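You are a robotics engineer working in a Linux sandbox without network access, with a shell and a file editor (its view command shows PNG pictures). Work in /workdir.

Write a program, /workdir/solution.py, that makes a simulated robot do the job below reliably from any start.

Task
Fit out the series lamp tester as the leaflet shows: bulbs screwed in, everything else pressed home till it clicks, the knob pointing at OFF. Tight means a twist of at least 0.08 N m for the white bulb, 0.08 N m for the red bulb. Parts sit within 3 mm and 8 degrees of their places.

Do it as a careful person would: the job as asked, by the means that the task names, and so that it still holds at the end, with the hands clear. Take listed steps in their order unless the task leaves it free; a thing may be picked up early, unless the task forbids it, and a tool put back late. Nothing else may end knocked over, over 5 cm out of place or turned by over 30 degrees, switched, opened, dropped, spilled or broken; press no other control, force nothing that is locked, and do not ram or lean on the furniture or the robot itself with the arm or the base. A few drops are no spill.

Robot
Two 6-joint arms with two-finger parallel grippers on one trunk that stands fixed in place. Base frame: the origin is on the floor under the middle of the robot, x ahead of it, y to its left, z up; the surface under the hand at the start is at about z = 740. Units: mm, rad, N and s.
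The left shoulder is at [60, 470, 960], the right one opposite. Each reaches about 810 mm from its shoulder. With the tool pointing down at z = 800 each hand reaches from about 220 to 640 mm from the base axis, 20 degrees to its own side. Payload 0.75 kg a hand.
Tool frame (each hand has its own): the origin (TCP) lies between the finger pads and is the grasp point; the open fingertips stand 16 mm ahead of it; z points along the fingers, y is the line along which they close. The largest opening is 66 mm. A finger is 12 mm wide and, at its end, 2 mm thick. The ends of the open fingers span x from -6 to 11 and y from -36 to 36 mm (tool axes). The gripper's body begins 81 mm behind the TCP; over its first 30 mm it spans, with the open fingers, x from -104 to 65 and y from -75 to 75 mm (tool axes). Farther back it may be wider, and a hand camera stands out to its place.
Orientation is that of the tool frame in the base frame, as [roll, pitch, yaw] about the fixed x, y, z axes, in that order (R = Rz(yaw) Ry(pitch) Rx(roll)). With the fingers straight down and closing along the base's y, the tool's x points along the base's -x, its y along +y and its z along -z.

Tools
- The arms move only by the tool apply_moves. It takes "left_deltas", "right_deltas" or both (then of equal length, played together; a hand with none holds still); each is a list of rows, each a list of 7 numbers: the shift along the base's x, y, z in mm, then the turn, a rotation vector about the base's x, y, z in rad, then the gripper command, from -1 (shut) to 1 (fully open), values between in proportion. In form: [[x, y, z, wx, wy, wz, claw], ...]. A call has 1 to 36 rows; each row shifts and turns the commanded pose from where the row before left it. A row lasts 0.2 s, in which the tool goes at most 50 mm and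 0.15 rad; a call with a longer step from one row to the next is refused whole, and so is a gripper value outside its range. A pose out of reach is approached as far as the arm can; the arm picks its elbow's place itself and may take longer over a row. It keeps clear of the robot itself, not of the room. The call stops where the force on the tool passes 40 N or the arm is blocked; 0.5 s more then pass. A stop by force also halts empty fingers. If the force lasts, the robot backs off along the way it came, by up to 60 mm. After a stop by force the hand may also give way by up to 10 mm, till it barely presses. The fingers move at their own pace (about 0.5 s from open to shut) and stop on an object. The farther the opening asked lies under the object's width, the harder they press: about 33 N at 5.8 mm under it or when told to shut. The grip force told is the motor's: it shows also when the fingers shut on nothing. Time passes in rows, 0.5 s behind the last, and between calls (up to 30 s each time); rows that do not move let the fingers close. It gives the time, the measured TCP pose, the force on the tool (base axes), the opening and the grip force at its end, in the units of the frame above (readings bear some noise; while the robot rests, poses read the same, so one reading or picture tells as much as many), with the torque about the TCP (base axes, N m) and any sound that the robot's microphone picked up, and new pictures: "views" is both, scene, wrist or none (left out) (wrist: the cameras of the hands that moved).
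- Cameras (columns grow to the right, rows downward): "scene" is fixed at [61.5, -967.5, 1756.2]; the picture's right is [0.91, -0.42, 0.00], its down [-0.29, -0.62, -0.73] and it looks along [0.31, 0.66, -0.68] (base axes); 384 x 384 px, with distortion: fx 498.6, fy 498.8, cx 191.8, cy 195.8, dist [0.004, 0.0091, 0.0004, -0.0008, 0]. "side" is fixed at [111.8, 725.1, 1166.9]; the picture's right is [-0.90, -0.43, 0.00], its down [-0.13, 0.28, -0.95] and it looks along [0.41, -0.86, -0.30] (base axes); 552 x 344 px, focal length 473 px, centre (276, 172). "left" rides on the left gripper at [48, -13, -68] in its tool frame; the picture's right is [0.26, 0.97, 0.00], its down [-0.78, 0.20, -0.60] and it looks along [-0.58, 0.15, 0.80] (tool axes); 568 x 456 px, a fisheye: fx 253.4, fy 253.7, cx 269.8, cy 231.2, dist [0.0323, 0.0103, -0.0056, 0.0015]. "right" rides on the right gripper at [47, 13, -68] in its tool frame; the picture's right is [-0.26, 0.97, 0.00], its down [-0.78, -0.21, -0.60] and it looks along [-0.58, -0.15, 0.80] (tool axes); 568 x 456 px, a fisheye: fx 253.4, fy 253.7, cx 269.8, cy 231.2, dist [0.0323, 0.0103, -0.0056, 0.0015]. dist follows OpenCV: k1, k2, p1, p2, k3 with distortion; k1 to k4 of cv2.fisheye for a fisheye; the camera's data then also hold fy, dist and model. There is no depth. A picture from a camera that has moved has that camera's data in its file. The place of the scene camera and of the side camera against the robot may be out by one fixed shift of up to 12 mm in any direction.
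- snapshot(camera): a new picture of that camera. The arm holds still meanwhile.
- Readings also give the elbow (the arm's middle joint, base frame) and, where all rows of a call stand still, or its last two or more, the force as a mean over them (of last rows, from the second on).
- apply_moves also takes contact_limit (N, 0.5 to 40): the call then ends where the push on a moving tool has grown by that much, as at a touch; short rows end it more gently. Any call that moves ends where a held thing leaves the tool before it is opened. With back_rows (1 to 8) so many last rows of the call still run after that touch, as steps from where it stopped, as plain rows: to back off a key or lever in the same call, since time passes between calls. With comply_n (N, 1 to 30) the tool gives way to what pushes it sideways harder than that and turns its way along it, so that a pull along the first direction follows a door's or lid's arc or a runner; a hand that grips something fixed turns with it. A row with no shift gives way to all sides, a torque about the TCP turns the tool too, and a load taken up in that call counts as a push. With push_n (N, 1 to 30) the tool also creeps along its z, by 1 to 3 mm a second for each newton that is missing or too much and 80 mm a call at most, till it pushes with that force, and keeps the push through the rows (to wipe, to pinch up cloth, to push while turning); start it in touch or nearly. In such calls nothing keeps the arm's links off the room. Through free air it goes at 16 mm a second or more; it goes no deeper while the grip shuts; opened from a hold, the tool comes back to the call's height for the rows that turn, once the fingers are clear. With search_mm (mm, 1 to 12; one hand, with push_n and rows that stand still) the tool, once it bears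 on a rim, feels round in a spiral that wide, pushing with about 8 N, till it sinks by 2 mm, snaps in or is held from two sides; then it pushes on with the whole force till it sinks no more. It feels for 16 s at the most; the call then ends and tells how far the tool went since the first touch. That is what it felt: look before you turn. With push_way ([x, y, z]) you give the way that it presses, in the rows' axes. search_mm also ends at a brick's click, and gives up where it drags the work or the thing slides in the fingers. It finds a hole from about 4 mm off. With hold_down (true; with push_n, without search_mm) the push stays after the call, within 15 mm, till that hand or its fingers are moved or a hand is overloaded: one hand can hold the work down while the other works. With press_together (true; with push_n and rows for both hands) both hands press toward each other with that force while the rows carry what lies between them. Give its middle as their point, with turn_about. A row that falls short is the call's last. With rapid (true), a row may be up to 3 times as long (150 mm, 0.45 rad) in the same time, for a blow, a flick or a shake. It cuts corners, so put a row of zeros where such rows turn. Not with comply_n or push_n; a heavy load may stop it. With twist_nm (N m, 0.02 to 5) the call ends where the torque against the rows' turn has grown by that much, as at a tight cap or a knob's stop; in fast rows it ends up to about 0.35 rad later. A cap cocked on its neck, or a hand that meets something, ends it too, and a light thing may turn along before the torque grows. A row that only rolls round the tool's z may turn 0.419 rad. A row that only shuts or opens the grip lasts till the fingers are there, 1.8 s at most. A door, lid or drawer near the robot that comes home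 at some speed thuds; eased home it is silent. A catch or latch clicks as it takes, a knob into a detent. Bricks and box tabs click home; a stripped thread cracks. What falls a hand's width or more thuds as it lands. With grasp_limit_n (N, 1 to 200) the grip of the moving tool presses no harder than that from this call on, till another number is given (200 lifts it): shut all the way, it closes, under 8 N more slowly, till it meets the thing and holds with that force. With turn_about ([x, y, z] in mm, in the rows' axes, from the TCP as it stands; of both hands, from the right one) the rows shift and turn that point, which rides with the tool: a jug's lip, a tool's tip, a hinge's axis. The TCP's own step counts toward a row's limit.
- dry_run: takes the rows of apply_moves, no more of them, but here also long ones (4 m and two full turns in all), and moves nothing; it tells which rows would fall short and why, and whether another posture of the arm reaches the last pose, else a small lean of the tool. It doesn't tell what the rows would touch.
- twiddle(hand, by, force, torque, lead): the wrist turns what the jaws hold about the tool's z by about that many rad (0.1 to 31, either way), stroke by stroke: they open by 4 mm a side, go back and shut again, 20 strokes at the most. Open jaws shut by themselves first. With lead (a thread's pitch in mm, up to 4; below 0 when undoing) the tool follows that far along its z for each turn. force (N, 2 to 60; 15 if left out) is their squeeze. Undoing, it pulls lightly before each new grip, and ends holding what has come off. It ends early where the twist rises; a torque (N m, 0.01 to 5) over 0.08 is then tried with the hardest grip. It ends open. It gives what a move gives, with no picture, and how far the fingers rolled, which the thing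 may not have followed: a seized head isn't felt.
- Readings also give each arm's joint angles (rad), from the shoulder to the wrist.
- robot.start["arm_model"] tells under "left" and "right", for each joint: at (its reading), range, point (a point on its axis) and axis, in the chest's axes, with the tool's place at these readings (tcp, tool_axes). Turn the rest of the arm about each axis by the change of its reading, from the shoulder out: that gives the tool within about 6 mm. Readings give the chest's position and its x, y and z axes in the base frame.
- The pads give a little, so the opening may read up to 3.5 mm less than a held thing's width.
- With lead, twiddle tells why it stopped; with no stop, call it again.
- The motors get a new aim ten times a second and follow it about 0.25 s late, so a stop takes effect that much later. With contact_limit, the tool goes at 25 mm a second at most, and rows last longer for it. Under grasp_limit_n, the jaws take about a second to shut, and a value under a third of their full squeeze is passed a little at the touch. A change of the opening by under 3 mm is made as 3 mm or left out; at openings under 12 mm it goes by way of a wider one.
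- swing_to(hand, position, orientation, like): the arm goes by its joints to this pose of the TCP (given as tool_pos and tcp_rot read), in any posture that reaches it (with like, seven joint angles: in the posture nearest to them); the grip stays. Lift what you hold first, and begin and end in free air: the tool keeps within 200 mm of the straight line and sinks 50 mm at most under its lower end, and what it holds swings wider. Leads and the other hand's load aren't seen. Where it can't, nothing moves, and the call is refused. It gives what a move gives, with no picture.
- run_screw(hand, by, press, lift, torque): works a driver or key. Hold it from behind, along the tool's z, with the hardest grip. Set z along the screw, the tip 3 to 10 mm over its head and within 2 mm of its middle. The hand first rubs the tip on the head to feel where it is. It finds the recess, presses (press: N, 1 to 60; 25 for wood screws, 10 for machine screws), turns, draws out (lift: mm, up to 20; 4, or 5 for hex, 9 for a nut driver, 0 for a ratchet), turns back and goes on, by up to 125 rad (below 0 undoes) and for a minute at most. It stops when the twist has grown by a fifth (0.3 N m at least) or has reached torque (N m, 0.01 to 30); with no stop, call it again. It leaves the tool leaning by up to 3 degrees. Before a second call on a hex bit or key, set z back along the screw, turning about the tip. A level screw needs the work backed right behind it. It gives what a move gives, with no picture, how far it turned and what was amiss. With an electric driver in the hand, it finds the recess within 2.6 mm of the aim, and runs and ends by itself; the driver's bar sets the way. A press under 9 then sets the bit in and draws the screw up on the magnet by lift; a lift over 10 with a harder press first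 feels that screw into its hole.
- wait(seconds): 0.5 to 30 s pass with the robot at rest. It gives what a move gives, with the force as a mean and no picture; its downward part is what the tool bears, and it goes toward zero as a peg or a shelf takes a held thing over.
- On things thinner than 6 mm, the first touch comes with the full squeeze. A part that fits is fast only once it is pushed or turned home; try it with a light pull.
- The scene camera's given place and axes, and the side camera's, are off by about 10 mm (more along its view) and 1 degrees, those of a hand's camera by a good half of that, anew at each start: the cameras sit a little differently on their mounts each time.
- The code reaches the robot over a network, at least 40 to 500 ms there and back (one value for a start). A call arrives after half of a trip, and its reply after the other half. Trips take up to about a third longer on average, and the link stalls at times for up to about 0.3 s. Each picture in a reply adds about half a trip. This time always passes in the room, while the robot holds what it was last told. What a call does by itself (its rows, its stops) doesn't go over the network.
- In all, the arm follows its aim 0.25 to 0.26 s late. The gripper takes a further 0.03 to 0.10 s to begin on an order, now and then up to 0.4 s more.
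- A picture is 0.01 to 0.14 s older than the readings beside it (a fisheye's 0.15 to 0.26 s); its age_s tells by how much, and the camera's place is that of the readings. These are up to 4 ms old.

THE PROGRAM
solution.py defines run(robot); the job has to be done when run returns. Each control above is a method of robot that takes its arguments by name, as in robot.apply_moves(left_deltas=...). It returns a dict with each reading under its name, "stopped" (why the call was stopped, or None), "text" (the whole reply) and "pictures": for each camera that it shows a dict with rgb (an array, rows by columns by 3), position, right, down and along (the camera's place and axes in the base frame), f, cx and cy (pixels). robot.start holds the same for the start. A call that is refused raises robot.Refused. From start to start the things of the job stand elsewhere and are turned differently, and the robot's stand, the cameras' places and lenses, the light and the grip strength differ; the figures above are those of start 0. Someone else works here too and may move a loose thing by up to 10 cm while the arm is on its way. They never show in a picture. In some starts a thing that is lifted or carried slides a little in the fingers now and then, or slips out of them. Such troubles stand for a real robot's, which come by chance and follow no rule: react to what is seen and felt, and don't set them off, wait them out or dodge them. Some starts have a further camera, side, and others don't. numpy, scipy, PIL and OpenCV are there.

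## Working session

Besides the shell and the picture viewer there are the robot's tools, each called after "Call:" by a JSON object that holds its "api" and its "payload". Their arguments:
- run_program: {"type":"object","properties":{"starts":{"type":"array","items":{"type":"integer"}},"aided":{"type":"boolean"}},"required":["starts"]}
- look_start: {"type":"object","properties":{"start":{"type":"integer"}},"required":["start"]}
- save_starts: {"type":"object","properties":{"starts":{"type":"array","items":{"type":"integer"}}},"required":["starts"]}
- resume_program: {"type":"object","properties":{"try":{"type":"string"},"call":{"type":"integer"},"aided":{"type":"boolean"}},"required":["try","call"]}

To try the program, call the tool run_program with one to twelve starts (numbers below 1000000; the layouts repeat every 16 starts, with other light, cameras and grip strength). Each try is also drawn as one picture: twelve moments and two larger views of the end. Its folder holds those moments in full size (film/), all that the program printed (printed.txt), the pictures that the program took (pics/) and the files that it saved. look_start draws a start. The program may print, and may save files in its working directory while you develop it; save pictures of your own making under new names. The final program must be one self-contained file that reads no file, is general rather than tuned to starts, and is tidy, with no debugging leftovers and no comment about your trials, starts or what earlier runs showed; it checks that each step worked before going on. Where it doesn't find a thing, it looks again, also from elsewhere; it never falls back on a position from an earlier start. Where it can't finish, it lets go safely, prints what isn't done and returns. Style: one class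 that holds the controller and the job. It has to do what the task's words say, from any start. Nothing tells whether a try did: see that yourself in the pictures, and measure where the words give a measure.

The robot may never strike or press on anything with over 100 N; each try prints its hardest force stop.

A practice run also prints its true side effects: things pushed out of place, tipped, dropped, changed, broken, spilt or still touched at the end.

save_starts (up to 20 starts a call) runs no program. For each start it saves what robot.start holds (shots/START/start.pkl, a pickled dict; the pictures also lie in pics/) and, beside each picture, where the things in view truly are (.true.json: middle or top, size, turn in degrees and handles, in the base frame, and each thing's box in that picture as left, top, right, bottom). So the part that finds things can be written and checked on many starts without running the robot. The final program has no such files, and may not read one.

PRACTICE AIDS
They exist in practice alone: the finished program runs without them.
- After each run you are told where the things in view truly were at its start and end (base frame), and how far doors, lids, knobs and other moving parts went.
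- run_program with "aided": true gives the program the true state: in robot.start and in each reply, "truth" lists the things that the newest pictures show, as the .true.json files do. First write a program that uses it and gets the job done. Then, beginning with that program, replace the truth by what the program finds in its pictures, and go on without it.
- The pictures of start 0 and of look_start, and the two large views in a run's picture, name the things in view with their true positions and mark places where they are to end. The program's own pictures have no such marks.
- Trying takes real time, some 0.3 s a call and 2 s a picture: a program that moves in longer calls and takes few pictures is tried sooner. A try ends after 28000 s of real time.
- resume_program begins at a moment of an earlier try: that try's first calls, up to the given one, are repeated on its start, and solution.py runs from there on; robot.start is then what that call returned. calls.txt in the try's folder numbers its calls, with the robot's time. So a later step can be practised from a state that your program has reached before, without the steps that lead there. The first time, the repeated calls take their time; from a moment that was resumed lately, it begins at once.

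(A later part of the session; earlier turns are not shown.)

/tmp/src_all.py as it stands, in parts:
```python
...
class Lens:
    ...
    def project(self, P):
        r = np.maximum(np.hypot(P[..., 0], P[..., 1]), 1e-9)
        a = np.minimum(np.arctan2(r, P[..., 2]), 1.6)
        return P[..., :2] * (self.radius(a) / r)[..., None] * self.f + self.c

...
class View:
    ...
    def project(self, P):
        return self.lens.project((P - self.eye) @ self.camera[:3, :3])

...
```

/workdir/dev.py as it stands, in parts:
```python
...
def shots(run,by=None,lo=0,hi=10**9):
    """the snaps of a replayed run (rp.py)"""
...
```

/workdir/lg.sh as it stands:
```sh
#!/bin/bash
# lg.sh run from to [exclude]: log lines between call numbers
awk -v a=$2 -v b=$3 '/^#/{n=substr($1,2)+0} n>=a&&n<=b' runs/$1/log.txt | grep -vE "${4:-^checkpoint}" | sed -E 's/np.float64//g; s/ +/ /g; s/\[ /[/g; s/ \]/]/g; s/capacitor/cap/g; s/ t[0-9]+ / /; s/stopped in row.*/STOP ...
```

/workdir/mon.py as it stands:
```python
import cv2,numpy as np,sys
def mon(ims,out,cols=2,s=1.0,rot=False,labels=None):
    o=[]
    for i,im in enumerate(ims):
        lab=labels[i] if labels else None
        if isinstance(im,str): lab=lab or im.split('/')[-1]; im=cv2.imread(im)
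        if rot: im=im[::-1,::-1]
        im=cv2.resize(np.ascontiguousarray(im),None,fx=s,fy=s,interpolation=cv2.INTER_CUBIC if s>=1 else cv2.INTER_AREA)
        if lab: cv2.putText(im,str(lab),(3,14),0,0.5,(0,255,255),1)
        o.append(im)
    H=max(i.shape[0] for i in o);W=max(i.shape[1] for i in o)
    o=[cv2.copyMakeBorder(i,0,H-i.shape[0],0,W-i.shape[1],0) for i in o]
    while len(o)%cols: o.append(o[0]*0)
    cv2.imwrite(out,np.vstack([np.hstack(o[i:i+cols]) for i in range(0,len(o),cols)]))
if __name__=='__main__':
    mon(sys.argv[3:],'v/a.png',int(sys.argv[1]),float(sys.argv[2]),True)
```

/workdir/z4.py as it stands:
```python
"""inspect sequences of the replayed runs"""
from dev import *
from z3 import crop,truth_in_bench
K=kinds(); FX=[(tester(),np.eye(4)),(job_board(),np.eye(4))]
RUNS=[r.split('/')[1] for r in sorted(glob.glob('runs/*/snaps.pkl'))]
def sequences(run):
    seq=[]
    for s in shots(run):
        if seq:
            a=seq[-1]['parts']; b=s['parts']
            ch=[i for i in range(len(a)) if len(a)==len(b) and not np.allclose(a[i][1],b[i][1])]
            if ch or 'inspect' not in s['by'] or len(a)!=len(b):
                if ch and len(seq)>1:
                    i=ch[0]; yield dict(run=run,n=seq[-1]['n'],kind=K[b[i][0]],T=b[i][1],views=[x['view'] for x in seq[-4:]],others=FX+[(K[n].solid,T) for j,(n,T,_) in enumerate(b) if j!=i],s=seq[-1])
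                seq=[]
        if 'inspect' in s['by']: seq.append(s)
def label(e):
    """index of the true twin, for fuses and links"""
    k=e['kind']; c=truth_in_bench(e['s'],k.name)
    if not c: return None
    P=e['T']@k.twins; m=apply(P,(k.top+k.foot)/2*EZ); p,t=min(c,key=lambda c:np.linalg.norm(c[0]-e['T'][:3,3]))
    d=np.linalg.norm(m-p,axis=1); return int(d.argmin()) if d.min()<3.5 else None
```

Call:
{"api": "run_program", "payload": {"starts": [48,49,50,51,52,53,54,55], "aided": true}}

```text
start 48: the program ran to its end; ended at 1714 s after 778 calls; force stops 0; side effects: none; picture: runs/030_start48/film.png
truly, at the start (base frame, mm): white bulb middle [590.0, 219.0, 769.0], turned 25.0 degrees; red bulb middle [674.0, 241.0, 768.0], turned 176.0 degrees; china fuse carrier middle [670.0, -437.0, 757.0], turned -90.0 degrees; china fuse carrier middle [630.0, -365.0, 768.0], turned -90.0 degrees; yellow test capacitor middle [476.0, 186.0, 762.0], turned -76.0 degrees; blue test capacitor middle [415.0, 66.0, 760.0], turned 128.0 degrees; green test capacitor middle [389.0, 131.0, 757.0], turned 4.0 degrees; black shorting link middle [625.0, -310.0, 768.0], turned 12.0 degrees; black shorting link middle [444.0, -431.0, 753.0], turned -1.0 degrees; black shorting link middle [598.0, -407.0, 755.0], turned 175.0 degrees; regulator knob middle [501.0, -359.0, 758.0], turned -144.0 degrees; orange neon lens middle [526.0, -438.0, 748.0], turned 96.0 degrees; series lamp tester middle [560.0, -65.0, 782.0], turned -90.0 degrees; tester job board middle [560.0, -65.0, 753.0], turned -90.0 degrees; blue work t-shirt middle [527.0, -562.0, 784.0], its own corners (two of the hem, then the upper outer ends) [[434.0, -570.0, 743.0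], [537.0, -544.0, 742.0], [446.0, -687.0, 752.0], [459.0, -503.0, 741.0]], the middle of its top edge [636.0, -593.0, 744.0], 12% lying open
truly, at the end (base frame, mm): white bulb middle [611.0, 50.0, 831.0], turned 132.0 degrees; red bulb middle [611.0, -25.0, 831.0], turned -152.0 degrees; china fuse carrier middle [610.0, -180.0, 810.0], turned -90.0 degrees; china fuse carrier middle [610.0, -110.0, 810.0], turned -90.0 degrees; yellow test capacitor middle [514.0, 59.0, 815.0], turned 87.0 degrees; blue test capacitor middle [514.0, 9.0, 815.0], turned 106.0 degrees; green test capacitor middle [514.0, -46.0, 815.0], turned 96.0 degrees; black shorting link middle [547.0, -110.0, 810.0], turned 90.0 degrees; black shorting link middle [477.0, -111.0, 810.0], turned 91.0 degrees; black shorting link middle [512.0, -111.0, 810.0], turned 90.0 degrees; regulator knob middle [504.0, -184.0, 802.0], turned -93.0 degrees; orange neon lens middle [563.0, -68.0, 801.0], turned -174.0 degrees; blue work t-shirt middle [528.0, -560.0, 779.0], its own corners (two of the hem, then the upper outer ends) [[434.0, -570.0, 742.0], [537.0, -544.0, 742.0], [449.0, -690.0, 752.0], [459.0, -503.0, 741.0]], the middle of its top edge [636.0, -593.0, 744.0], 12% lying open
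DONE MB 285 cpu 81 t 1714.3

start 49: the program ran to its end; ended at 1509 s after 726 calls; force stops 0; side effects: none; picture: runs/030_start49/film.png
truly, at the start (base frame, mm): white bulb middle [721.0, 347.0, 760.0], turned -145.0 degrees; red bulb middle [729.0, 464.0, 760.0], turned 144.0 degrees; china fuse carrier middle [588.0, -275.0, 760.0], turned -105.0 degrees; china fuse carrier middle [575.0, -181.0, 760.0], turned 70.0 degrees; yellow test capacitor middle [362.0, 228.0, 752.0], turned 73.0 degrees; blue test capacitor middle [328.0, 353.0, 755.0], turned -57.0 degrees; green test capacitor middle [509.0, 438.0, 766.0], turned 57.0 degrees; black shorting link middle [469.0, -187.0, 755.0], turned -25.0 degrees; black shorting link middle [517.0, -240.0, 755.0], turned -160.0 degrees; black shorting link middle [653.0, -157.0, 746.0], turned 16.0 degrees; regulator knob middle [422.0, -264.0, 758.0], turned -64.0 degrees; orange neon lens middle [420.0, -220.0, 757.0], turned -90.0 degrees; series lamp tester middle [510.0, 85.0, 782.0], turned -90.0 degrees; tester job board middle [510.0, 85.0, 753.0], turned -90.0 degrees; yellow duster middle [572.0, 606.0, 764.0], its own corners [[624.0, 573.0, 741.0], [656.0, 673.0, 747.0], [565.0, 686.0, 770.0], [499.0, 461.0, 749.0]], 21% lying open
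truly, at the end (base frame, mm): white bulb middle [559.0, 202.0, 831.0], turned -149.0 degrees; red bulb middle [560.0, 127.0, 831.0], turned -62.0 degrees; china fuse carrier middle [559.0, 42.0, 810.0], turned 91.0 degrees; china fuse carrier middle [560.0, -28.0, 810.0], turned -89.0 degrees; yellow test capacitor middle [461.0, 211.0, 815.0], turned 62.0 degrees; blue test capacitor middle [462.0, 161.0, 816.0], turned -176.0 degrees; green test capacitor middle [463.0, 106.0, 816.0], turned -16.0 degrees; black shorting link middle [462.0, 41.0, 810.0], turned 91.0 degrees; black shorting link middle [497.0, 41.0, 810.0], turned 91.0 degrees; black shorting link middle [427.0, 40.0, 810.0], turned 91.0 degrees; regulator knob middle [455.0, -32.0, 802.0], turned -90.0 degrees; orange neon lens middle [512.0, 84.0, 801.0], turned -44.0 degrees; blue work t-shirt middle [477.0, -412.0, 784.0], its own corners (two of the hem, then the upper outer ends) [[383.0, -420.0, 743.0], [487.0, -394.0, 742.0], [396.0, -537.0, 752.0], [409.0, -353.0, 741.0]], the middle of its top edge [586.0, -444.0, 744.0], 12% lying open
#633 t1280 TROUBLE the tester is not where it was | F [ 0.7 -0.6  0.8] 42.2  
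DONE MB 296 cpu 91 t 1509.4

start 50: the program ran to its end; ended at 4116 s after 1466 calls; force stops 0; side effects: none; picture: runs/030_start50/film.png
truly, at the start (base frame, mm): white bulb middle [681.0, 154.0, 759.0], turned -28.0 degrees; red bulb middle [613.0, 267.0, 768.0], turned -144.0 degrees; china fuse carrier middle [651.0, -351.0, 757.0], turned 0.0 degrees; china fuse carrier middle [542.0, -368.0, 763.0], turned -175.0 degrees; yellow test capacitor middle [328.0, 87.0, 752.0], turned 55.0 degrees; blue test capacitor middle [507.0, 160.0, 764.0], turned -59.0 degrees; green test capacitor middle [290.0, 262.0, 758.0], turned 6.0 degrees; black shorting link middle [606.0, -429.0, 754.0], turned 1.0 degrees; black shorting link middle [358.0, -419.0, 746.0], turned 105.0 degrees; black shorting link middle [370.0, -354.0, 751.0], turned 46.0 degrees; regulator knob middle [440.0, -438.0, 754.0], turned -90.0 degrees; orange neon lens middle [526.0, -455.0, 748.0], turned -150.0 degrees; series lamp tester middle [510.0, -65.0, 782.0], turned -90.0 degrees; tester job board middle [510.0, -65.0, 753.0], turned -90.0 degrees
truly, at the end (base frame, mm): white bulb middle [681.0, 154.0, 759.0], turned -28.0 degrees; red bulb middle [613.0, 267.0, 768.0], turned -144.0 degrees; china fuse carrier middle [652.0, -351.0, 757.0], turned 0.0 degrees; china fuse carrier middle [542.0, -368.0, 763.0], turned -175.0 degrees; yellow test capacitor middle [328.0, 87.0, 752.0], turned 55.0 degrees; blue test capacitor middle [507.0, 160.0, 764.0], turned -59.0 degrees; green test capacitor middle [290.0, 262.0, 758.0], turned 6.0 degrees; black shorting link middle [497.0, -111.0, 810.0], turned 90.0 degrees; black shorting link middle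 [462.0, -111.0, 810.0], turned 90.0 degrees; black shorting link middle [442.0, -107.0, 806.0], turned 90.0 degrees; regulator knob middle [455.0, -184.0, 802.0], turned -90.0 degrees; orange neon lens middle [513.0, -69.0, 801.0], turned 107.0 degrees; blue work t-shirt middle [477.0, -561.0, 782.0], its own corners (two of the hem, then the upper outer ends) [[383.0, -570.0, 743.0], [487.0, -544.0, 742.0], [397.0, -689.0, 752.0], [409.0, -503.0, 741.0]], the middle of its top edge [586.0, -594.0, 744.0], 12% lying open
#1044 t2887 TROUBLE it was not found | F [-3.8 -3.3 -1.4] 65.9  
#1141 t3169 TROUBLE it was not found | F [ 1.2  4.7 -1.4] 65.9  
#1239 t3460 TROUBLE it was not found | F [-0.   1.4  1.4] 65.9  
#1465 t4107 TROUBLE it was not found | F [ 1.3 -1.5 -0.1] 65.9  
Not done: link, fuse, fuse, green capacitor, blue capacitor, yellow capacitor, red bulb, white bulb
INCOMPLETE MB 343 cpu 644 t 4115.7

start 51: the program ran to its end; ended at 1665 s after 793 calls; force stops 0; side effects: none; picture: runs/030_start51/film.png
truly, at the start (base frame, mm): white bulb middle [585.0, 310.0, 786.0], turned -90.0 degrees; red bulb middle [676.0, 488.0, 760.0], turned -93.0 degrees; china fuse carrier middle [664.0, -146.0, 757.0], turned 18.0 degrees; china fuse carrier middle [516.0, -213.0, 760.0], turned 127.0 degrees; yellow test capacitor middle [324.0, 317.0, 752.0], turned -119.0 degrees; blue test capacitor middle [319.0, 233.0, 755.0], turned -86.0 degrees; green test capacitor middle [535.0, 416.0, 767.0], turned 28.0 degrees; black shorting link middle [581.0, -247.0, 755.0], turned 87.0 degrees; black shorting link middle [650.0, -207.0, 751.0], turned 11.0 degrees; black shorting link middle [387.0, -171.0, 755.0], turned -2.0 degrees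; regulator knob middle [407.0, -287.0, 754.0], turned 97.0 degrees; orange neon lens middle [518.0, -312.0, 750.0], turned 116.0 degrees; series lamp tester middle [510.0, 85.0, 782.0], turned -90.0 degrees; tester job board middle [510.0, 85.0, 753.0], turned -90.0 degrees; blue work t-shirt middle [477.0, -412.0, 784.0], its own corners (two of the hem, then the upper outer ends) [[383.0, -420.0, 743.0], [487.0, -394.0, 742.0], [396.0, -537.0, 752.0], [409.0, -353.0, 741.0]], the middle of its top edge [586.0, -444.0, 744.0], 12% lying open
truly, at the end (base frame, mm): white bulb middle [556.0, 203.0, 831.0], turned 12.0 degrees; red bulb middle [558.0, 128.0, 831.0], turned 159.0 degrees; china fuse carrier middle [561.0, -27.0, 810.0], turned 91.0 degrees; china fuse carrier middle [559.0, 43.0, 810.0], turned 91.0 degrees; yellow test capacitor middle [459.0, 210.0, 815.0], turned 61.0 degrees; blue test capacitor middle [460.0, 160.0, 815.0], turned 43.0 degrees; green test capacitor middle [462.0, 106.0, 815.0], turned 24.0 degrees; black shorting link middle [461.0, 41.0, 810.0], turned 91.0 degrees; black shorting link middle [426.0, 40.0, 810.0], turned 92.0 degrees; black shorting link middle [496.0, 41.0, 810.0], turned 91.0 degrees; regulator knob middle [455.0, -33.0, 802.0], turned -90.0 degrees; orange neon lens middle [511.0, 84.0, 801.0], turned 171.0 degrees; blue work t-shirt middle [477.0, -411.0, 782.0], its own corners (two of the hem, then the upper outer ends) [[383.0, -420.0, 743.0], [487.0, -394.0, 742.0], [396.0, -537.0, 752.0], [409.0, -353.0, 741.0]], the middle of its top edge [586.0, -444.0, 744.0], 12% lying open
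#82 t164 TROUBLE it is no longer where it was | F [-2.8 -1.   0.6] 31.0  
#89 t181 TROUBLE it is no longer where it was | F [-2.1 -0.6  1. ] 31.0  
#120 t270 TROUBLE it didn't find its socket | F [-0.8 -0.8  0.2] 16.7  
DONE MB 285 cpu 111 t 1664.8

start 52: the program ran to its end; ended at 2113 s after 850 calls; force stops 0; side effects: none; picture: runs/030_start52/film.png
truly, at the start (base frame, mm): white bulb middle [595.0, 302.0, 768.0], turned 135.0 degrees; red bulb middle [590.0, 369.0, 768.0], turned 165.0 degrees; china fuse carrier middle [680.0, -227.0, 760.0], turned 4.0 degrees; china fuse carrier middle [711.0, -288.0, 752.0], turned 16.0 degrees; yellow test capacitor middle [366.0, 241.0, 753.0], turned 18.0 degrees; blue test capacitor middle [492.0, 298.0, 764.0], turned -100.0 degrees; green test capacitor middle [417.0, 385.0, 762.0], turned 130.0 degrees; black shorting link middle [641.0, -272.0, 768.0], turned 65.0 degrees; black shorting link middle [488.0, -344.0, 751.0], turned -98.0 degrees; black shorting link middle [433.0, -268.0, 755.0], turned 141.0 degrees; regulator knob middle [547.0, -315.0, 758.0], turned -109.0 degrees; orange neon lens middle [475.0, -296.0, 757.0], turned -102.0 degrees; series lamp tester middle [560.0, 35.0, 782.0], turned -90.0 degrees; tester job board middle [560.0, 35.0, 753.0], turned -90.0 degrees
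truly, at the end (base frame, mm): white bulb middle [610.0, 150.0, 831.0], turned 90.0 degrees; red bulb middle [610.0, 75.0, 831.0], turned 105.0 degrees; china fuse carrier middle [609.0, -10.0, 810.0], turned 90.0 degrees; china fuse carrier middle [609.0, -80.0, 810.0], turned -90.0 degrees; yellow test capacitor middle [513.0, 160.0, 815.0], turned 3.0 degrees; blue test capacitor middle [513.0, 110.0, 815.0], turned -156.0 degrees; green test capacitor middle [514.0, 55.0, 815.0], turned 148.0 degrees; black shorting link middle [547.0, -10.0, 810.0], turned 90.0 degrees; black shorting link middle [477.0, -10.0, 810.0], turned 90.0 degrees; black shorting link middle [512.0, -10.0, 810.0], turned 90.0 degrees; regulator knob middle [504.0, -83.0, 802.0], turned -88.0 degrees; orange neon lens middle [563.0, 32.0, 801.0], turned -43.0 degrees; blue work t-shirt middle [527.0, -462.0, 784.0], its own corners (two of the hem, then the upper outer ends) [[434.0, -470.0, 743.0], [537.0, -444.0, 742.0], [446.0, -587.0, 752.0], [459.0, -403.0, 741.0]], the middle of its top edge [636.0, -493.0, 744.0], 12% lying open
#145 t379 TROUBLE it didn't find its socket | F [6.1 5.4 2.8] 29.8  
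DONE MB 283 cpu 94 t 2112.8

start 53: the program ran to its end; ended at 2084 s after 834 calls; force stops 0; side effects: none; picture: runs/030_start53/film.png
truly, at the start (base frame, mm): white bulb middle [585.0, 160.0, 786.0], turned -90.0 degrees; red bulb middle [546.0, 232.0, 769.0], turned 93.0 degrees; china fuse carrier middle [602.0, -425.0, 760.0], turned -110.0 degrees; china fuse carrier middle [395.0, -399.0, 760.0], turned -170.0 degrees; yellow test capacitor middle [344.0, 167.0, 752.0], turned 47.0 degrees; blue test capacitor middle [272.0, 294.0, 755.0], turned -178.0 degrees; green test capacitor middle [344.0, 105.0, 757.0], turned -35.0 degrees; black shorting link middle [561.0, -325.0, 755.0], turned -106.0 degrees; black shorting link middle [377.0, -338.0, 753.0], turned -10.0 degrees; black shorting link middle [472.0, -347.0, 755.0], turned 0.0 degrees; regulator knob middle [450.0, -436.0, 754.0], turned 148.0 degrees; orange neon lens middle [446.0, -379.0, 757.0], turned 147.0 degrees; series lamp tester middle [510.0, -65.0, 782.0], turned -90.0 degrees; tester job board middle [510.0, -65.0, 753.0], turned -90.0 degrees; blue work t-shirt middle [477.0, -562.0, 784.0], its own corners (two of the hem, then the upper outer ends) [[383.0, -570.0, 743.0], [487.0, -544.0, 742.0], [396.0, -687.0, 752.0], [409.0, -503.0, 741.0]], the middle of its top edge [586.0, -594.0, 744.0], 12% lying open
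truly, at the end (base frame, mm): white bulb middle [560.0, 52.0, 831.0], turned -60.0 degrees; red bulb middle [561.0, -23.0, 831.0], turned 76.0 degrees; china fuse carrier middle [559.0, -108.0, 810.0], turned -89.0 degrees; china fuse carrier middle [561.0, -178.0, 810.0], turned -89.0 degrees; yellow test capacitor middle [463.0, 61.0, 815.0], turned 70.0 degrees; blue test capacitor middle [463.0, 11.0, 815.0], turned 122.0 degrees; green test capacitor middle [464.0, -44.0, 815.0], turned 171.0 degrees; black shorting link middle [427.0, -109.0, 810.0], turned 91.0 degrees; black shorting link middle [462.0, -109.0, 810.0], turned 91.0 degrees; black shorting link middle [497.0, -108.0, 810.0], turned 91.0 degrees; regulator knob middle [455.0, -182.0, 802.0], turned -90.0 degrees; orange neon lens middle [513.0, -66.0, 801.0], turned -62.0 degrees; blue work t-shirt middle [477.0, -562.0, 784.0], its own corners (two of the hem, then the upper outer ends) [[383.0, -570.0, 743.0], [487.0, -544.0, 742.0], [396.0, -687.0, 752.0], [409.0, -503.0, 741.0]], the middle of its top edge [586.0, -594.0, 744.0], 12% lying open
#424 t1053 TROUBLE it didn't find its socket | F [ 1.2 -2.  -0.6] 33.3  
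#467 t1176 TROUBLE it didn't find its socket | F [ 1.4 -2.3 -0.9] 33.3  
DONE MB 298 cpu 87 t 2084.2

start 54: the program ran to its end; ended at 1653 s after 784 calls; force stops 0; side effects: none; picture: runs/030_start54/film.png
truly, at the start (base frame, mm): white bulb middle [631.0, 248.0, 769.0], turned -173.0 degrees; red bulb middle [688.0, 331.0, 765.0], turned 14.0 degrees; china fuse carrier middle [705.0, -246.0, 752.0], turned 12.0 degrees; china fuse carrier middle [596.0, -351.0, 760.0], turned -124.0 degrees; yellow test capacitor middle [361.0, 129.0, 752.0], turned 46.0 degrees; blue test capacitor middle [384.0, 223.0, 755.0], turned -147.0 degrees; green test capacitor middle [426.0, 374.0, 757.0], turned -15.0 degrees; black shorting link middle [527.0, -274.0, 755.0], turned -124.0 degrees; black shorting link middle [715.0, -341.0, 746.0], turned -104.0 degrees; black shorting link middle [460.0, -368.0, 755.0], turned 113.0 degrees; regulator knob middle [571.0, -279.0, 758.0], turned 86.0 degrees; orange neon lens middle [460.0, -287.0, 757.0], turned 6.0 degrees; dark running coil middle [515.0, -720.0, 774.0], turned 0.0 degrees; series lamp tester middle [560.0, -15.0, 782.0], turned -90.0 degrees; dark running coil middle [515.0, -820.0, 774.0], turned 0.0 degrees; bright starting coil middle [515.0, -870.0, 774.0], turned 0.0 degrees
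truly, at the end (base frame, mm): white bulb middle [607.0, 103.0, 831.0], turned 99.0 degrees; red bulb middle [609.0, 28.0, 831.0], turned 95.0 degrees; china fuse carrier middle [611.0, -127.0, 810.0], turned -89.0 degrees; china fuse carrier middle [609.0, -57.0, 810.0], turned -89.0 degrees; yellow test capacitor middle [510.0, 111.0, 815.0], turned 76.0 degrees; blue test capacitor middle [511.0, 61.0, 815.0], turned 90.0 degrees; green test capacitor middle [512.0, 6.0, 815.0], turned 103.0 degrees; black shorting link middle [512.0, -59.0, 810.0], turned 91.0 degrees; black shorting link middle [477.0, -59.0, 810.0], turned 92.0 degrees; black shorting link middle [547.0, -58.0, 810.0], turned 92.0 degrees; regulator knob middle [505.0, -132.0, 802.0], turned -88.0 degrees; orange neon lens middle [562.0, -16.0, 801.0], turned 17.0 degrees; blue work t-shirt middle [527.0, -512.0, 784.0], its own corners (two of the hem, then the upper outer ends) [[433.0, -520.0, 743.0], [537.0, -494.0, 742.0], [446.0, -637.0, 752.0], [459.0, -453.0, 741.0]], the middle of its top edge [636.0, -544.0, 744.0], 12% lying open
#330 t672 TROUBLE: put down anyhow | F [ 3.3  1.5 -3. ] 55.0  
#652 t1349 TROUBLE the tester is not where it was | F [ 1.2 -0.1  0.6] 43.1  
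DONE MB 285 cpu 86 t 1652.7

start 55: the program ran to its end; ended at 1669 s after 753 calls; force stops 0; side effects: none; picture: runs/030_start55/film.png
truly, at the start (base frame, mm): white bulb middle [635.0, 210.0, 786.0], turned -90.0 degrees; red bulb middle [601.0, 313.0, 769.0], turned -100.0 degrees; china fuse carrier middle [617.0, -362.0, 760.0], turned -119.0 degrees; china fuse carrier middle [671.0, -271.0, 760.0], turned 6.0 degrees; yellow test capacitor middle [487.0, 420.0, 753.0], turned 42.0 degrees; blue test capacitor middle [406.0, 137.0, 755.0], turned -165.0 degrees; green test capacitor middle [541.0, 203.0, 766.0], turned -129.0 degrees; black shorting link middle [527.0, -280.0, 755.0], turned 121.0 degrees; black shorting link middle [426.0, -312.0, 750.0], turned -87.0 degrees; black shorting link middle [443.0, -365.0, 755.0], turned 9.0 degrees; regulator knob middle [501.0, -318.0, 758.0], turned -172.0 degrees; orange neon lens middle [696.0, -360.0, 748.0], turned -43.0 degrees; blue work t-shirt middle [527.0, -512.0, 784.0], its own corners (two of the hem, then the upper outer ends) [[433.0, -520.0, 743.0], [537.0, -494.0, 742.0], [446.0, -637.0, 752.0], [459.0, -453.0, 741.0]], the middle of its top edge [636.0, -544.0, 744.0], 12% lying open; series lamp tester middle [560.0, -15.0, 782.0], turned -90.0 degrees; tester job board middle [560.0, -15.0, 753.0], turned -90.0 degrees
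truly, at the end (base frame, mm): white bulb middle [610.0, 101.0, 831.0], turned -65.0 degrees; red bulb middle [611.0, 26.0, 831.0], turned 8.0 degrees; china fuse carrier middle [611.0, -129.0, 810.0], turned -89.0 degrees; china fuse carrier middle [610.0, -59.0, 810.0], turned 91.0 degrees; yellow test capacitor middle [513.0, 110.0, 815.0], turned 159.0 degrees; blue test capacitor middle [513.0, 61.0, 815.0], turned -179.0 degrees; green test capacitor middle [514.0, 6.0, 815.0], turned 172.0 degrees; black shorting link middle [513.0, -60.0, 810.0], turned 91.0 degrees; black shorting link middle [548.0, -59.0, 810.0], turned 90.0 degrees; black shorting link middle [478.0, -60.0, 810.0], turned 91.0 degrees; regulator knob middle [505.0, -133.0, 802.0], turned -89.0 degrees; orange neon lens middle [563.0, -17.0, 801.0], turned 3.0 degrees; blue work t-shirt middle [527.0, -512.0, 784.0], its own corners (two of the hem, then the upper outer ends) [[433.0, -520.0, 743.0], [537.0, -494.0, 742.0], [446.0, -637.0, 752.0], [459.0, -453.0, 741.0]], the middle of its top edge [636.0, -544.0, 744.0], 12% lying open
DONE MB 326 cpu 86 t 1668.7
```

```bash
cd /workdir; grep -n "==" runs/030_start50/log.txt; ./lg.sh 030_start50 200 620 "^checkpoint|inspected|wiggled" 190 | head -150
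```

```text
2:== lens [ 4. -3.] MB 285 cpu 26
28:== knob [ -55. -118.] MB 285 cpu 31
45:== link [-12. -45.] MB 285 cpu 34
69:== link [-47. -45.] MB 285 cpu 44
91:== link [-82. -45.] MB 285 cpu 47
#204 confirm [0.02 0.05 0.81 0.11 0.32 -0.1] 0.45 0.64 (err [-0. 0. -0.] tilt 0/0) | F [0.1 -0. 1.1] 65.9 
== link [-47. -45.] MB 285 cpu 44
#208 plan link 1.34 right [-0.21 -0.08 -0.97] [True] | F [-4.9 -0.4 0.7] 65.9 
#210 before the grip [-0.15 -0. 0.08 0. 0. -0.] 0.61 0.87 0.60 | F [4.1 0.4 -1.8] 45.9 
#212 at the grip [-0.48 -0.73 1.33] 0.00 | F [1.2 0.6 1.2] 45.9 
#213 gap 31.90 33 | F [1.4 0.8 3.5] 31.9 
#215 in hand [0.33 -0.94 0.75 -0.01 0.03 -0.01] 0.60 (err [-0. -0. 0.] tilt 90/90) | F [-0.6 -0.5 -2.7] 31.9 
#217 in hand [-0.16 0.32 0.29 -0. 0. 0.01] 0.35 (err [0. 0. -0.] tilt 1/1) | F [-0.8 -1.5 1.6] 31.9 
#219 in hand [-0.17 0.01 0.37 -0. 0.01 -0.] 0.41 (err [1. -0. -0.] tilt 1/1) | F [-1.5 -3.5 2.4] 31.9 
#222 touch [0.37 0.49 13.27] | F [-2.6 -2.8 5.7] 31.9 
#224 push 7 3 [0.6 -0.03 2.64] 0.01 | F [-1.7 -3.4 8.2] 31.9 
#225 push 11 6.00 [1.06 0.41 2.51] 0.01 | F [-2.3 -3.7 11.8] 31.9 
#226 push 15 8.80 [1.16 0.4 2.41] 0.01 | F [-3.7 -4.1 14.4] 31.9 
#227 eased [0.14 0.24 2.75] | F [-1.7 -3.3 2.5] 31.9 
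#229 press with right [0. 0. -1.] 0.00 3.00 | F [1.9 3.9 -2.3] 56.7 
#235 tip on [2.36 0.35 2.59] 0.01 lean [-0.06 -0.01 0.] | F [0.9 1.3 1.5] 0.0 
#236 push 10 6 [2.27 -0.6 1.17] 0.00 | F [-0.9 -1. 9.5] 0.0 
#237 push 14 10.20 [2.25 -0.65 1.06] 0.00 | F [-3.1 -2.7 14.3] 0.0 
#238 push 18 13.60 [2.24 -0.65 -0.14] 0.00 | F [-0.8 -1.4 17.4] 0.0 snap
#244 confirm [-0.04 0.11 0.57 0.4 0.46 0.11] 0.53 0.70 (err [-0. 0. -0.] tilt 1/0) | F [0.8 0.5 0.9] 65.9 
== link [-82. -45.] MB 285 cpu 47
#248 plan link 1.47 right [-0.11 0.39 -0.91] [True] | F [2.7 2.6 -1.8] 65.9 
#250 before the grip [0.16 0.09 -0.12 -0. -0.01 0.] 0.53 0.73 0.52 | F [3.7 0.6 -2.] 45.9 
#253 at the grip [0.45 0.77 1.45] 0.00 | F [-3.2 -0. 1.6] 45.9 
#254 gap 32.40 33 | F [-3.1 -0.7 1.4] 32.4 
#256 in hand [-2.58 -0.08 -0.75 0.03 0.06 -0.04] 0.49 (err [-1. -2. 0.] tilt 77/78) | F [3.3 0.4 -2.4] 32.4 
#258 in hand [-0.11 -0.01 0. 0. 0.01 -0.] 0.60 (err [-1. -2. 0.] tilt 0/2) | F [-1.4 -3.5 1.2] 32.1 
#260 in hand [0.13 -0.05 0.02 0. -0. -0.] 0.62 (err [-0. -2. -0.] tilt 0/2) | F [-1.8 -3.4 1.6] 32.1 
#262 touch [1.22 2.05 14.5] | F [-2.2 -0.9 5.5] 32.1 
#266 push 7 3 [0.7 0.39 1.03] 0.01 | F [-3.1 -1.5 6.9] 31.9 
#267 push 11 6.60 [0.83 0.44 0.94] 0.01 | F [-3.9 -2.4 10.3] 31.9 
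#268 push 15 10.80 [1.02 0.56 0.65] 0.01 | F [-3. -2. 14.3] 31.9 
#269 eased [3.43 0.19 0.77] | F [-0.4 -1.1 0.2] 31.9 
#271 press with right [0. 0. -1.] 0.00 3.00 | F [2.4 3.9 -2.9] 57.0 
#276 tip on [1.73 1.41 2.9] 0.01 lean [0.04 0.03 0.] | F [1.1 0.3 1.8] 0.0 
#277 push 10 6 [-0.6 -0.23 -6.25] 0.01 | F [0.2 0.7 1.4] 0.0 
#279 TROUBLE it doesn't click home | F [0.5 -0.6 -2.5] 0.0 
#429 TROUBLE it was not found | F [-0.2 -0.1 1.] 65.9 
```

View /workdir/runs/030_start50/film.png

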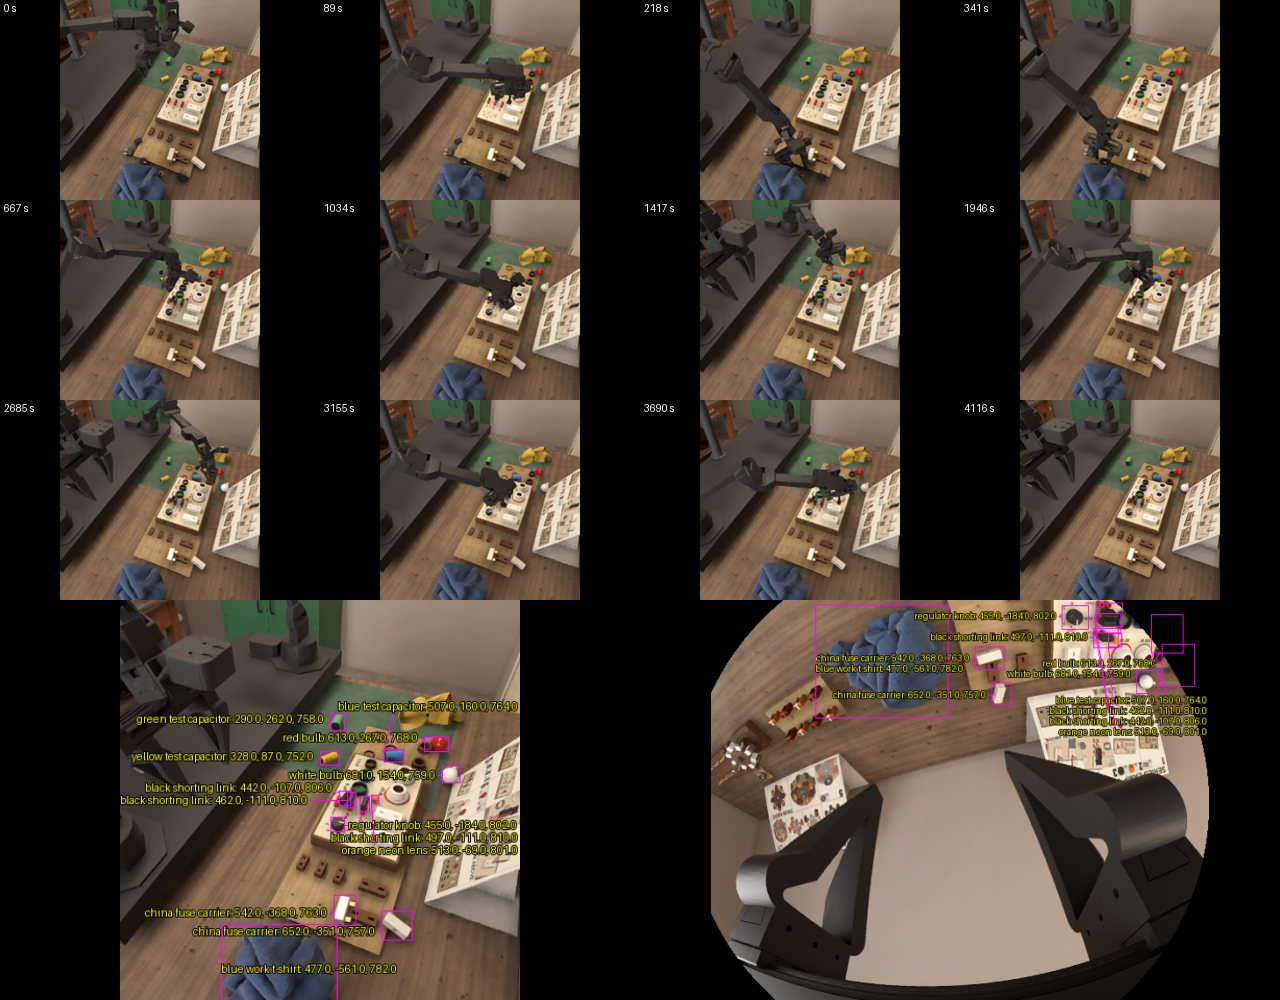

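```bash
cd /workdir; ./lg.sh 030_start50 256 330 "^checkpoint" 200 | head -60; cat dev.py | sed -n 1,200p | grep -n "def \|class "; cat c2.py | head -40; cat rp.py
```

```text
#256 in hand [-2.58 -0.08 -0.75 0.03 0.06 -0.04] 0.49 (err [-1. -2. 0.] tilt 77/78) | F [3.3 0.4 -2.4] 32.4 
#258 in hand [-0.11 -0.01 0. 0. 0.01 -0.] 0.60 (err [-1. -2. 0.] tilt 0/2) | F [-1.4 -3.5 1.2] 32.1 
#260 in hand [0.13 -0.05 0.02 0. -0. -0.] 0.62 (err [-0. -2. -0.] tilt 0/2) | F [-1.8 -3.4 1.6] 32.1 
#262 touch [1.22 2.05 14.5] | F [-2.2 -0.9 5.5] 32.1 
#263 wiggled [1.37 5.25 11.04] | F [1.8 2.5 1.] 32.1 
#264 wiggled [-0.29 4.63 7.9] | F [2.4 5.1 -0.6] 31.9 
#265 wiggled [1.92 -0.98 7.86] | F [1. 1.5 -0.] 31.9 
#266 push 7 3 [0.7 0.39 1.03] 0.01 | F [-3.1 -1.5 6.9] 31.9 
#267 push 11 6.60 [0.83 0.44 0.94] 0.01 | F [-3.9 -2.4 10.3] 31.9 
#268 push 15 10.80 [1.02 0.56 0.65] 0.01 | F [-3. -2. 14.3] 31.9 
#269 eased [3.43 0.19 0.77] | F [-0.4 -1.1 0.2] 31.9 
#271 press with right [0. 0. -1.] 0.00 3.00 | F [2.4 3.9 -2.9] 57.0 
#276 tip on [1.73 1.41 2.9] 0.01 lean [0.04 0.03 0.] | F [1.1 0.3 1.8] 0.0 
#277 push 10 6 [-0.6 -0.23 -6.25] 0.01 | F [0.2 0.7 1.4] 0.0 
#279 TROUBLE it doesn't click home | F [0.5 -0.6 -2.5] 0.0 
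#283 inspected [('link', 0.29)] (err [0. -0. -1.] tilt 22/25) | F [0.6 0.7 1.5] 65.9 
#285 inspected [('link', 0.26)] (err [-0. -0. -0.] tilt 24/25) | F [-3.9 -6.2 -0.2] 65.9 
#287 inspected [('link', 0.26)] (err [0. 0. -1.] tilt 22/25) | F [1.9 5.6 -2.5] 65.9 
#289 inspected [('link', 0.26)] (err [0. 0. -1.] tilt 22/25) | F [0.6 0.3 1.3] 65.9 
#299 inspected [('link', 0.22)] (err [0. -0. -0.] tilt 26/25) | F [3.3 4.6 -1.2] 65.9 
#301 inspected [('link', 0.24)] (err [-0. 0. 0.] tilt 25/25) | F [-2.9 -1.1 0.7] 65.9 
#303 inspected [('link', 0.21)] (err [-0. 0. 0.] tilt 25/25) | F [0.9 0. 1.] 65.9 
#306 inspected [('link', 0.22)] (err [-0. 0. 0.] tilt 25/25) | F [-5.8 -1.7 0.9] 65.9 
#316 inspected [('link', 0.13)] (err [-0. 0. -0.] tilt 24/25) | F [-5. -7.3 -0.7] 65.9 
#318 inspected [('link', 0.2)] (err [-0. 0. -0.] tilt 24/25) | F [-6. -3.9 -0.4] 65.9 
#320 inspected [('link', 0.21)] (err [-0. 0. 0.] tilt 25/25) | F [-0.4 -0.1 1.2] 65.9 
#322 inspected [('link', 0.2)] (err [-0. 0. -0.] tilt 25/25) | F [-0.1 1. 1.] 65.9 
#328 inspected [('link', 0.0)] (err [66. 87. -22.] tilt 0/0) | F [-2.1 -2.8 0.8] 65.9 
#330 inspected [('link', 0.0)] (err [66. 87. -22.] tilt 0/0) | F [-6.2 -3.5 -0.] 65.9 
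5:def campose(p):
7:def toolpose(r,h): return pose(Rotation.from_euler('xyz',r[h+'_tcp_rot']).as_matrix(),r[h+'_tool_pos'])
8:def snaps(run): return [e for e in pickle.load(open(f'/workdir/runs/{run}/log.pkl','rb')) if e[0]=='snap']
9:def ortho(pic,T,z,x0,x1,y0,y1,s):
13:def calls(run):
22:class Done(BaseException): pass
23:class Replay:
24:    class Refused(Exception): pass
25:    def __init__(s,run,stop=10**9):
27:    def note(s,*a): pass
28:    def __getattr__(s,name):
29:        def call(**kw):
34:def loadviews(run):
39:def calls1(run):
43:def draw(v,things,s=1,box=None,only=None):
51:def shots(run,by=None,lo=0,hi=10**9):
"""c2.py RUN:N ... in-hand pictures: as held / fitted"""
from z4 import *
ims=[];lab=[]
for a in sys.argv[1:]:
    run,n=a.split(':'); n=int(n); run=[r for r in RUNS if r.endswith('start'+run)][-1]
    s=next(shots(run,None,n,n)); v=s['view']
    if s['load'] is None:
        ims+=[cv2.resize(draw(v,FX,1,None,[])[28:428,84:484],(300,300))]*2; lab+=[a,'']; continue
    name=s['parts'][s['load']][0]; k=K[name]
    O=FX+[(K[m].solid,T) for j,(m,T,_) in enumerate(s['parts']) if j!=s['load']]
    tool=v.camera@inv(s['mount']); T0=tool@s['hold']; T=held_pose(v,k,tool,[s['hold']],O,2.5 if s['by'][0]=='pick' else 1)
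    for U in (T0,T):
        f=fine_pose([v],k.solid,U,O,(3,),weights(.01,.0001),2.0)[1]; r=resemblance([v],k,U[None],O,False)[0]
        im=cv2.resize((255*(np.clip(v.image/64,0,255)/255)**0.7).astype(np.uint8)[...,::-1],None,fx=1.5,fy=1.5,interpolation=cv2.INTER_CUBIC)
        for u in v.edges([(k.solid,U)]+O,2,3.0).uv: cv2.circle(im,tuple(int(round(c*1.5)) for c in u),1,(255,0,255),-1)
        u,w=v.project(T0[:3,3]); ims.append(cv2.getRectSubPix(im,(300,300),(u*1.5,w*1.5))); lab.append('%s f%.2f r%.2f'%(a,f,r))
mon(ims,'v/a.png',4,labels=lab)
"""rp.py run [n0 n1]: replays a run with its own code; saves what every snap saw to runs/X/snaps.pkl"""
import sys,pickle,glob,gzip,io,os,contextlib
run=sys.argv[1]; src=open(f'/workdir/runs/{run}/solution.py').read(); exec(compile(src,'sol','exec'))
run=sys.argv[1]
class Done(BaseException): pass
def stream():
    with open(f'/workdir/runs/{run}/calls.pkl','rb') as f:
        while True:
            try: e=pickle.load(f)
            except (EOFError,pickle.UnpicklingError): raise Done()
            if e[0]!='note': yield e
class Replay:
    class Refused(Exception): pass
    def __init__(s): s.it=stream(); s.n=-1; s.truth=None; s.start=s.next()[2]
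    def next(s):
        e=next(s.it); s.n+=1
        if e[2].get('truth'): s.truth=e[2]['truth']
        for p in (e[2].get('pictures') or {}).values(): s.png=p['rgb']; p['rgb']=cv2.imdecode(np.frombuffer(p['rgb'],np.uint8),1)
        return e
    def __getattr__(s,name):
        def call(**kw):
            e=s.next(); assert e[0]==name,(s.n,name,e[0]); return e[2]
        return call
robot=Replay(); job=Job(robot); checkpoint=lambda job:None; snap=Job.snap; out=open(f'/workdir/runs/{run}/snaps.pkl','wb')
def keep(self,arm):
    v=snap(self,arm); fr=sys._getframe(1); names=[]
    while fr: names.append(fr.f_code.co_name); fr=fr.f_back
    pickle.dump(dict(n=robot.n,by=names[:5],hand=arm.name,png=robot.png,camera=v.camera,mount=arm.mount,gap=self.gap(arm),gain=arm.gain,found=v.found,hold=arm.hold if arm.load else None,
        load=self.parts.index(arm.load) if arm.load else None,parts=[(p.kind.name,p.pose,p.socket is not None) for p in self.parts],truth=robot.truth,tester=robot.__dict__.get('tester')),out); return v
Job.snap=keep
try:
    with contextlib.redirect_stdout(io.StringIO()): job.work()
except Done: pass
print(run,robot.n)
```

```bash
cd /workdir; sed -i 's/^        e=next(s.it); s.n+=1$/        e=next(s.it); s.n+=1\n        if len(sys.argv)>2 and s.n>int(sys.argv[2]): raise Done()/' rp.py; time python3 rp.py 030_start50 335; sed -n 43,75p dev.py; cat z4.py | head -30; cat z3.py
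```

```text
030_start50 337
def draw(v,things,s=1,box=None,only=None):
    im=cv2.resize(np.clip(v.image/64,0,255).astype(np.uint8)[...,::-1],None,fx=s,fy=s,interpolation=cv2.INTER_CUBIC)
    for k in (range(len(things)) if only is None else only):
        e=v.edges([things[k]]+things[:k]+things[k+1:],2,3.0 if s<3 else 2.0)
        for u in e.uv: cv2.circle(im,tuple(int(round((c+.5)*s-.5)) for c in u),0 if s<3 else 1,(255,0,255),-1)
    if box is not None:
        c,r=box; u,w=v.project(np.array(c,float)); im=cv2.getRectSubPix(im,(2*r*s,2*r*s),((u+.5)*s,(w+.5)*s))
    return im
def shots(run,by=None,lo=0,hi=10**9):
    """the snaps of a replayed run (rp.py)"""
    lens={h:Lens(p) for h,p in calls1(run)['pictures'].items() if h in('left','right')}
    with open(f'/workdir/runs/{run}/snaps.pkl','rb') as f:
        while True:
            try: s=pickle.load(f)
            except EOFError: return
            if lo<=s['n']<=hi and (by is None or by in s['by']):
                L=lens[s['hand']]; s['view']=View(cv2.imdecode(np.frombuffer(s['png'],np.uint8),1),L,s['camera'],finger_mask(L,s['mount'],round(s['gap'])),s['gain']); yield s
"""inspect sequences of the replayed runs"""
from dev import *
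from z3 import crop,truth_in_bench
K=kinds(); FX=[(tester(),np.eye(4)),(job_board(),np.eye(4))]
RUNS=[r.split('/')[1] for r in sorted(glob.glob('runs/*/snaps.pkl'))]
def sequences(run):
    seq=[]
    for s in shots(run):
        if seq:
            a=seq[-1]['parts']; b=s['parts']
            ch=[i for i in range(len(a)) if len(a)==len(b) and not np.allclose(a[i][1],b[i][1])]
            if ch or 'inspect' not in s['by'] or len(a)!=len(b):
                if ch and len(seq)>1:
                    i=ch[0]; yield dict(run=run,n=seq[-1]['n'],kind=K[b[i][0]],T=b[i][1],views=[x['view'] for x in seq[-4:]],others=FX+[(K[n].solid,T) for j,(n,T,_) in enumerate(b) if j!=i],s=seq[-1])
                seq=[]
        if 'inspect' in s['by']: seq.append(s)
def label(e):
    """index of the true twin, for fuses and links"""
    k=e['kind']; c=truth_in_bench(e['s'],k.name)
    if not c: return None
    P=e['T']@k.twins; m=apply(P,(k.top+k.foot)/2*EZ); p,t=min(c,key=lambda c:np.linalg.norm(c[0]-e['T'][:3,3]))
    d=np.linalg.norm(m-p,axis=1); return int(d.argmin()) if d.min()<3.5 else None
from dev import *
def crop(v,P,r=45,s=3):
    u,w=v.project(np.array(P,float)); im=cv2.getRectSubPix(np.clip(v.image/64,0,255).astype(np.uint8)[...,::-1],(2*r,2*r),(float(u),float(w)))
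    return cv2.resize(im,None,fx=s,fy=s,interpolation=cv2.INTER_CUBIC)
def truth_in_bench(s,name):
    b=s['tester'] or ([t for t in s['truth'] if t['name']=='series lamp tester']+[None])[0]
    if b is None: return []
    B=pose(rot_z(np.radians(b['yaw']+90)),[*b['centre'][:2],740.]); name=TRUE.get(name,name.replace(' cap',' test cap'))
    return [(apply(inv(B),np.array(t['centre'],float)),t) for t in s['truth'] if t['name']==name]
if __name__=='__main__':
    ims=[];lab=[]
    for a in sys.argv[1:]:
        run,name,lo,hi=a.split(',')
        for s in shots(run if '_' in run else '025_start'+run,None,int(lo),int(hi)):
            v=s['view']; c=[p for n,p,_ in s['parts'] if n.startswith(name)]
            T=max(c,key=lambda T:unit(T[:3,3]-v.eye)@v.camera[:3,2]-np.linalg.norm(T[:3,3]-v.eye)/300)
            ims.append(crop(v,T[:3,3],60,2)); lab.append('%s#%d %s %.2f'%(run[-2:],s['n'],s['by'][1][:5],unit(v.eye-T[:3,3])@T[:3,2]))
    mon(ims,'v/a.png',6,labels=lab)
real	1m17.015s
user	2m8.825s
sys	0m0.684s
```

```bash
cd /workdir; cat > e1.py <<'E'
"""e1.py RUN lo hi x y z [r] [s]: crops round a bench point"""
from z3 import *
run,lo,hi=sys.argv[1],int(sys.argv[2]),int(sys.argv[3]); P=list(map(float,sys.argv[4:7])); r=int(sys.argv[7]) if len(sys.argv)>7 else 90
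ims=[];lab=[]
for s in shots(run,None,lo,hi):
    v=s['view']; u,w=v.project(np.array(P)); im=(255*(np.clip(v.image/64,0,255)/255)**0.7).astype(np.uint8)[...,::-1]
    ims.append(cv2.resize(cv2.getRectSubPix(np.ascontiguousarray(im),(2*r,2*r),(float(u),float(w))),(340,340),interpolation=cv2.INTER_CUBIC)); lab.append('#%d %s'%(s['n'],s['by'][1]))
mon(ims[:12],'v/a.png',4,labels=lab[:12])
E
python3 e1.py 030_start50 256 292 -75 -45 75 80
```

```text
(no output)
```

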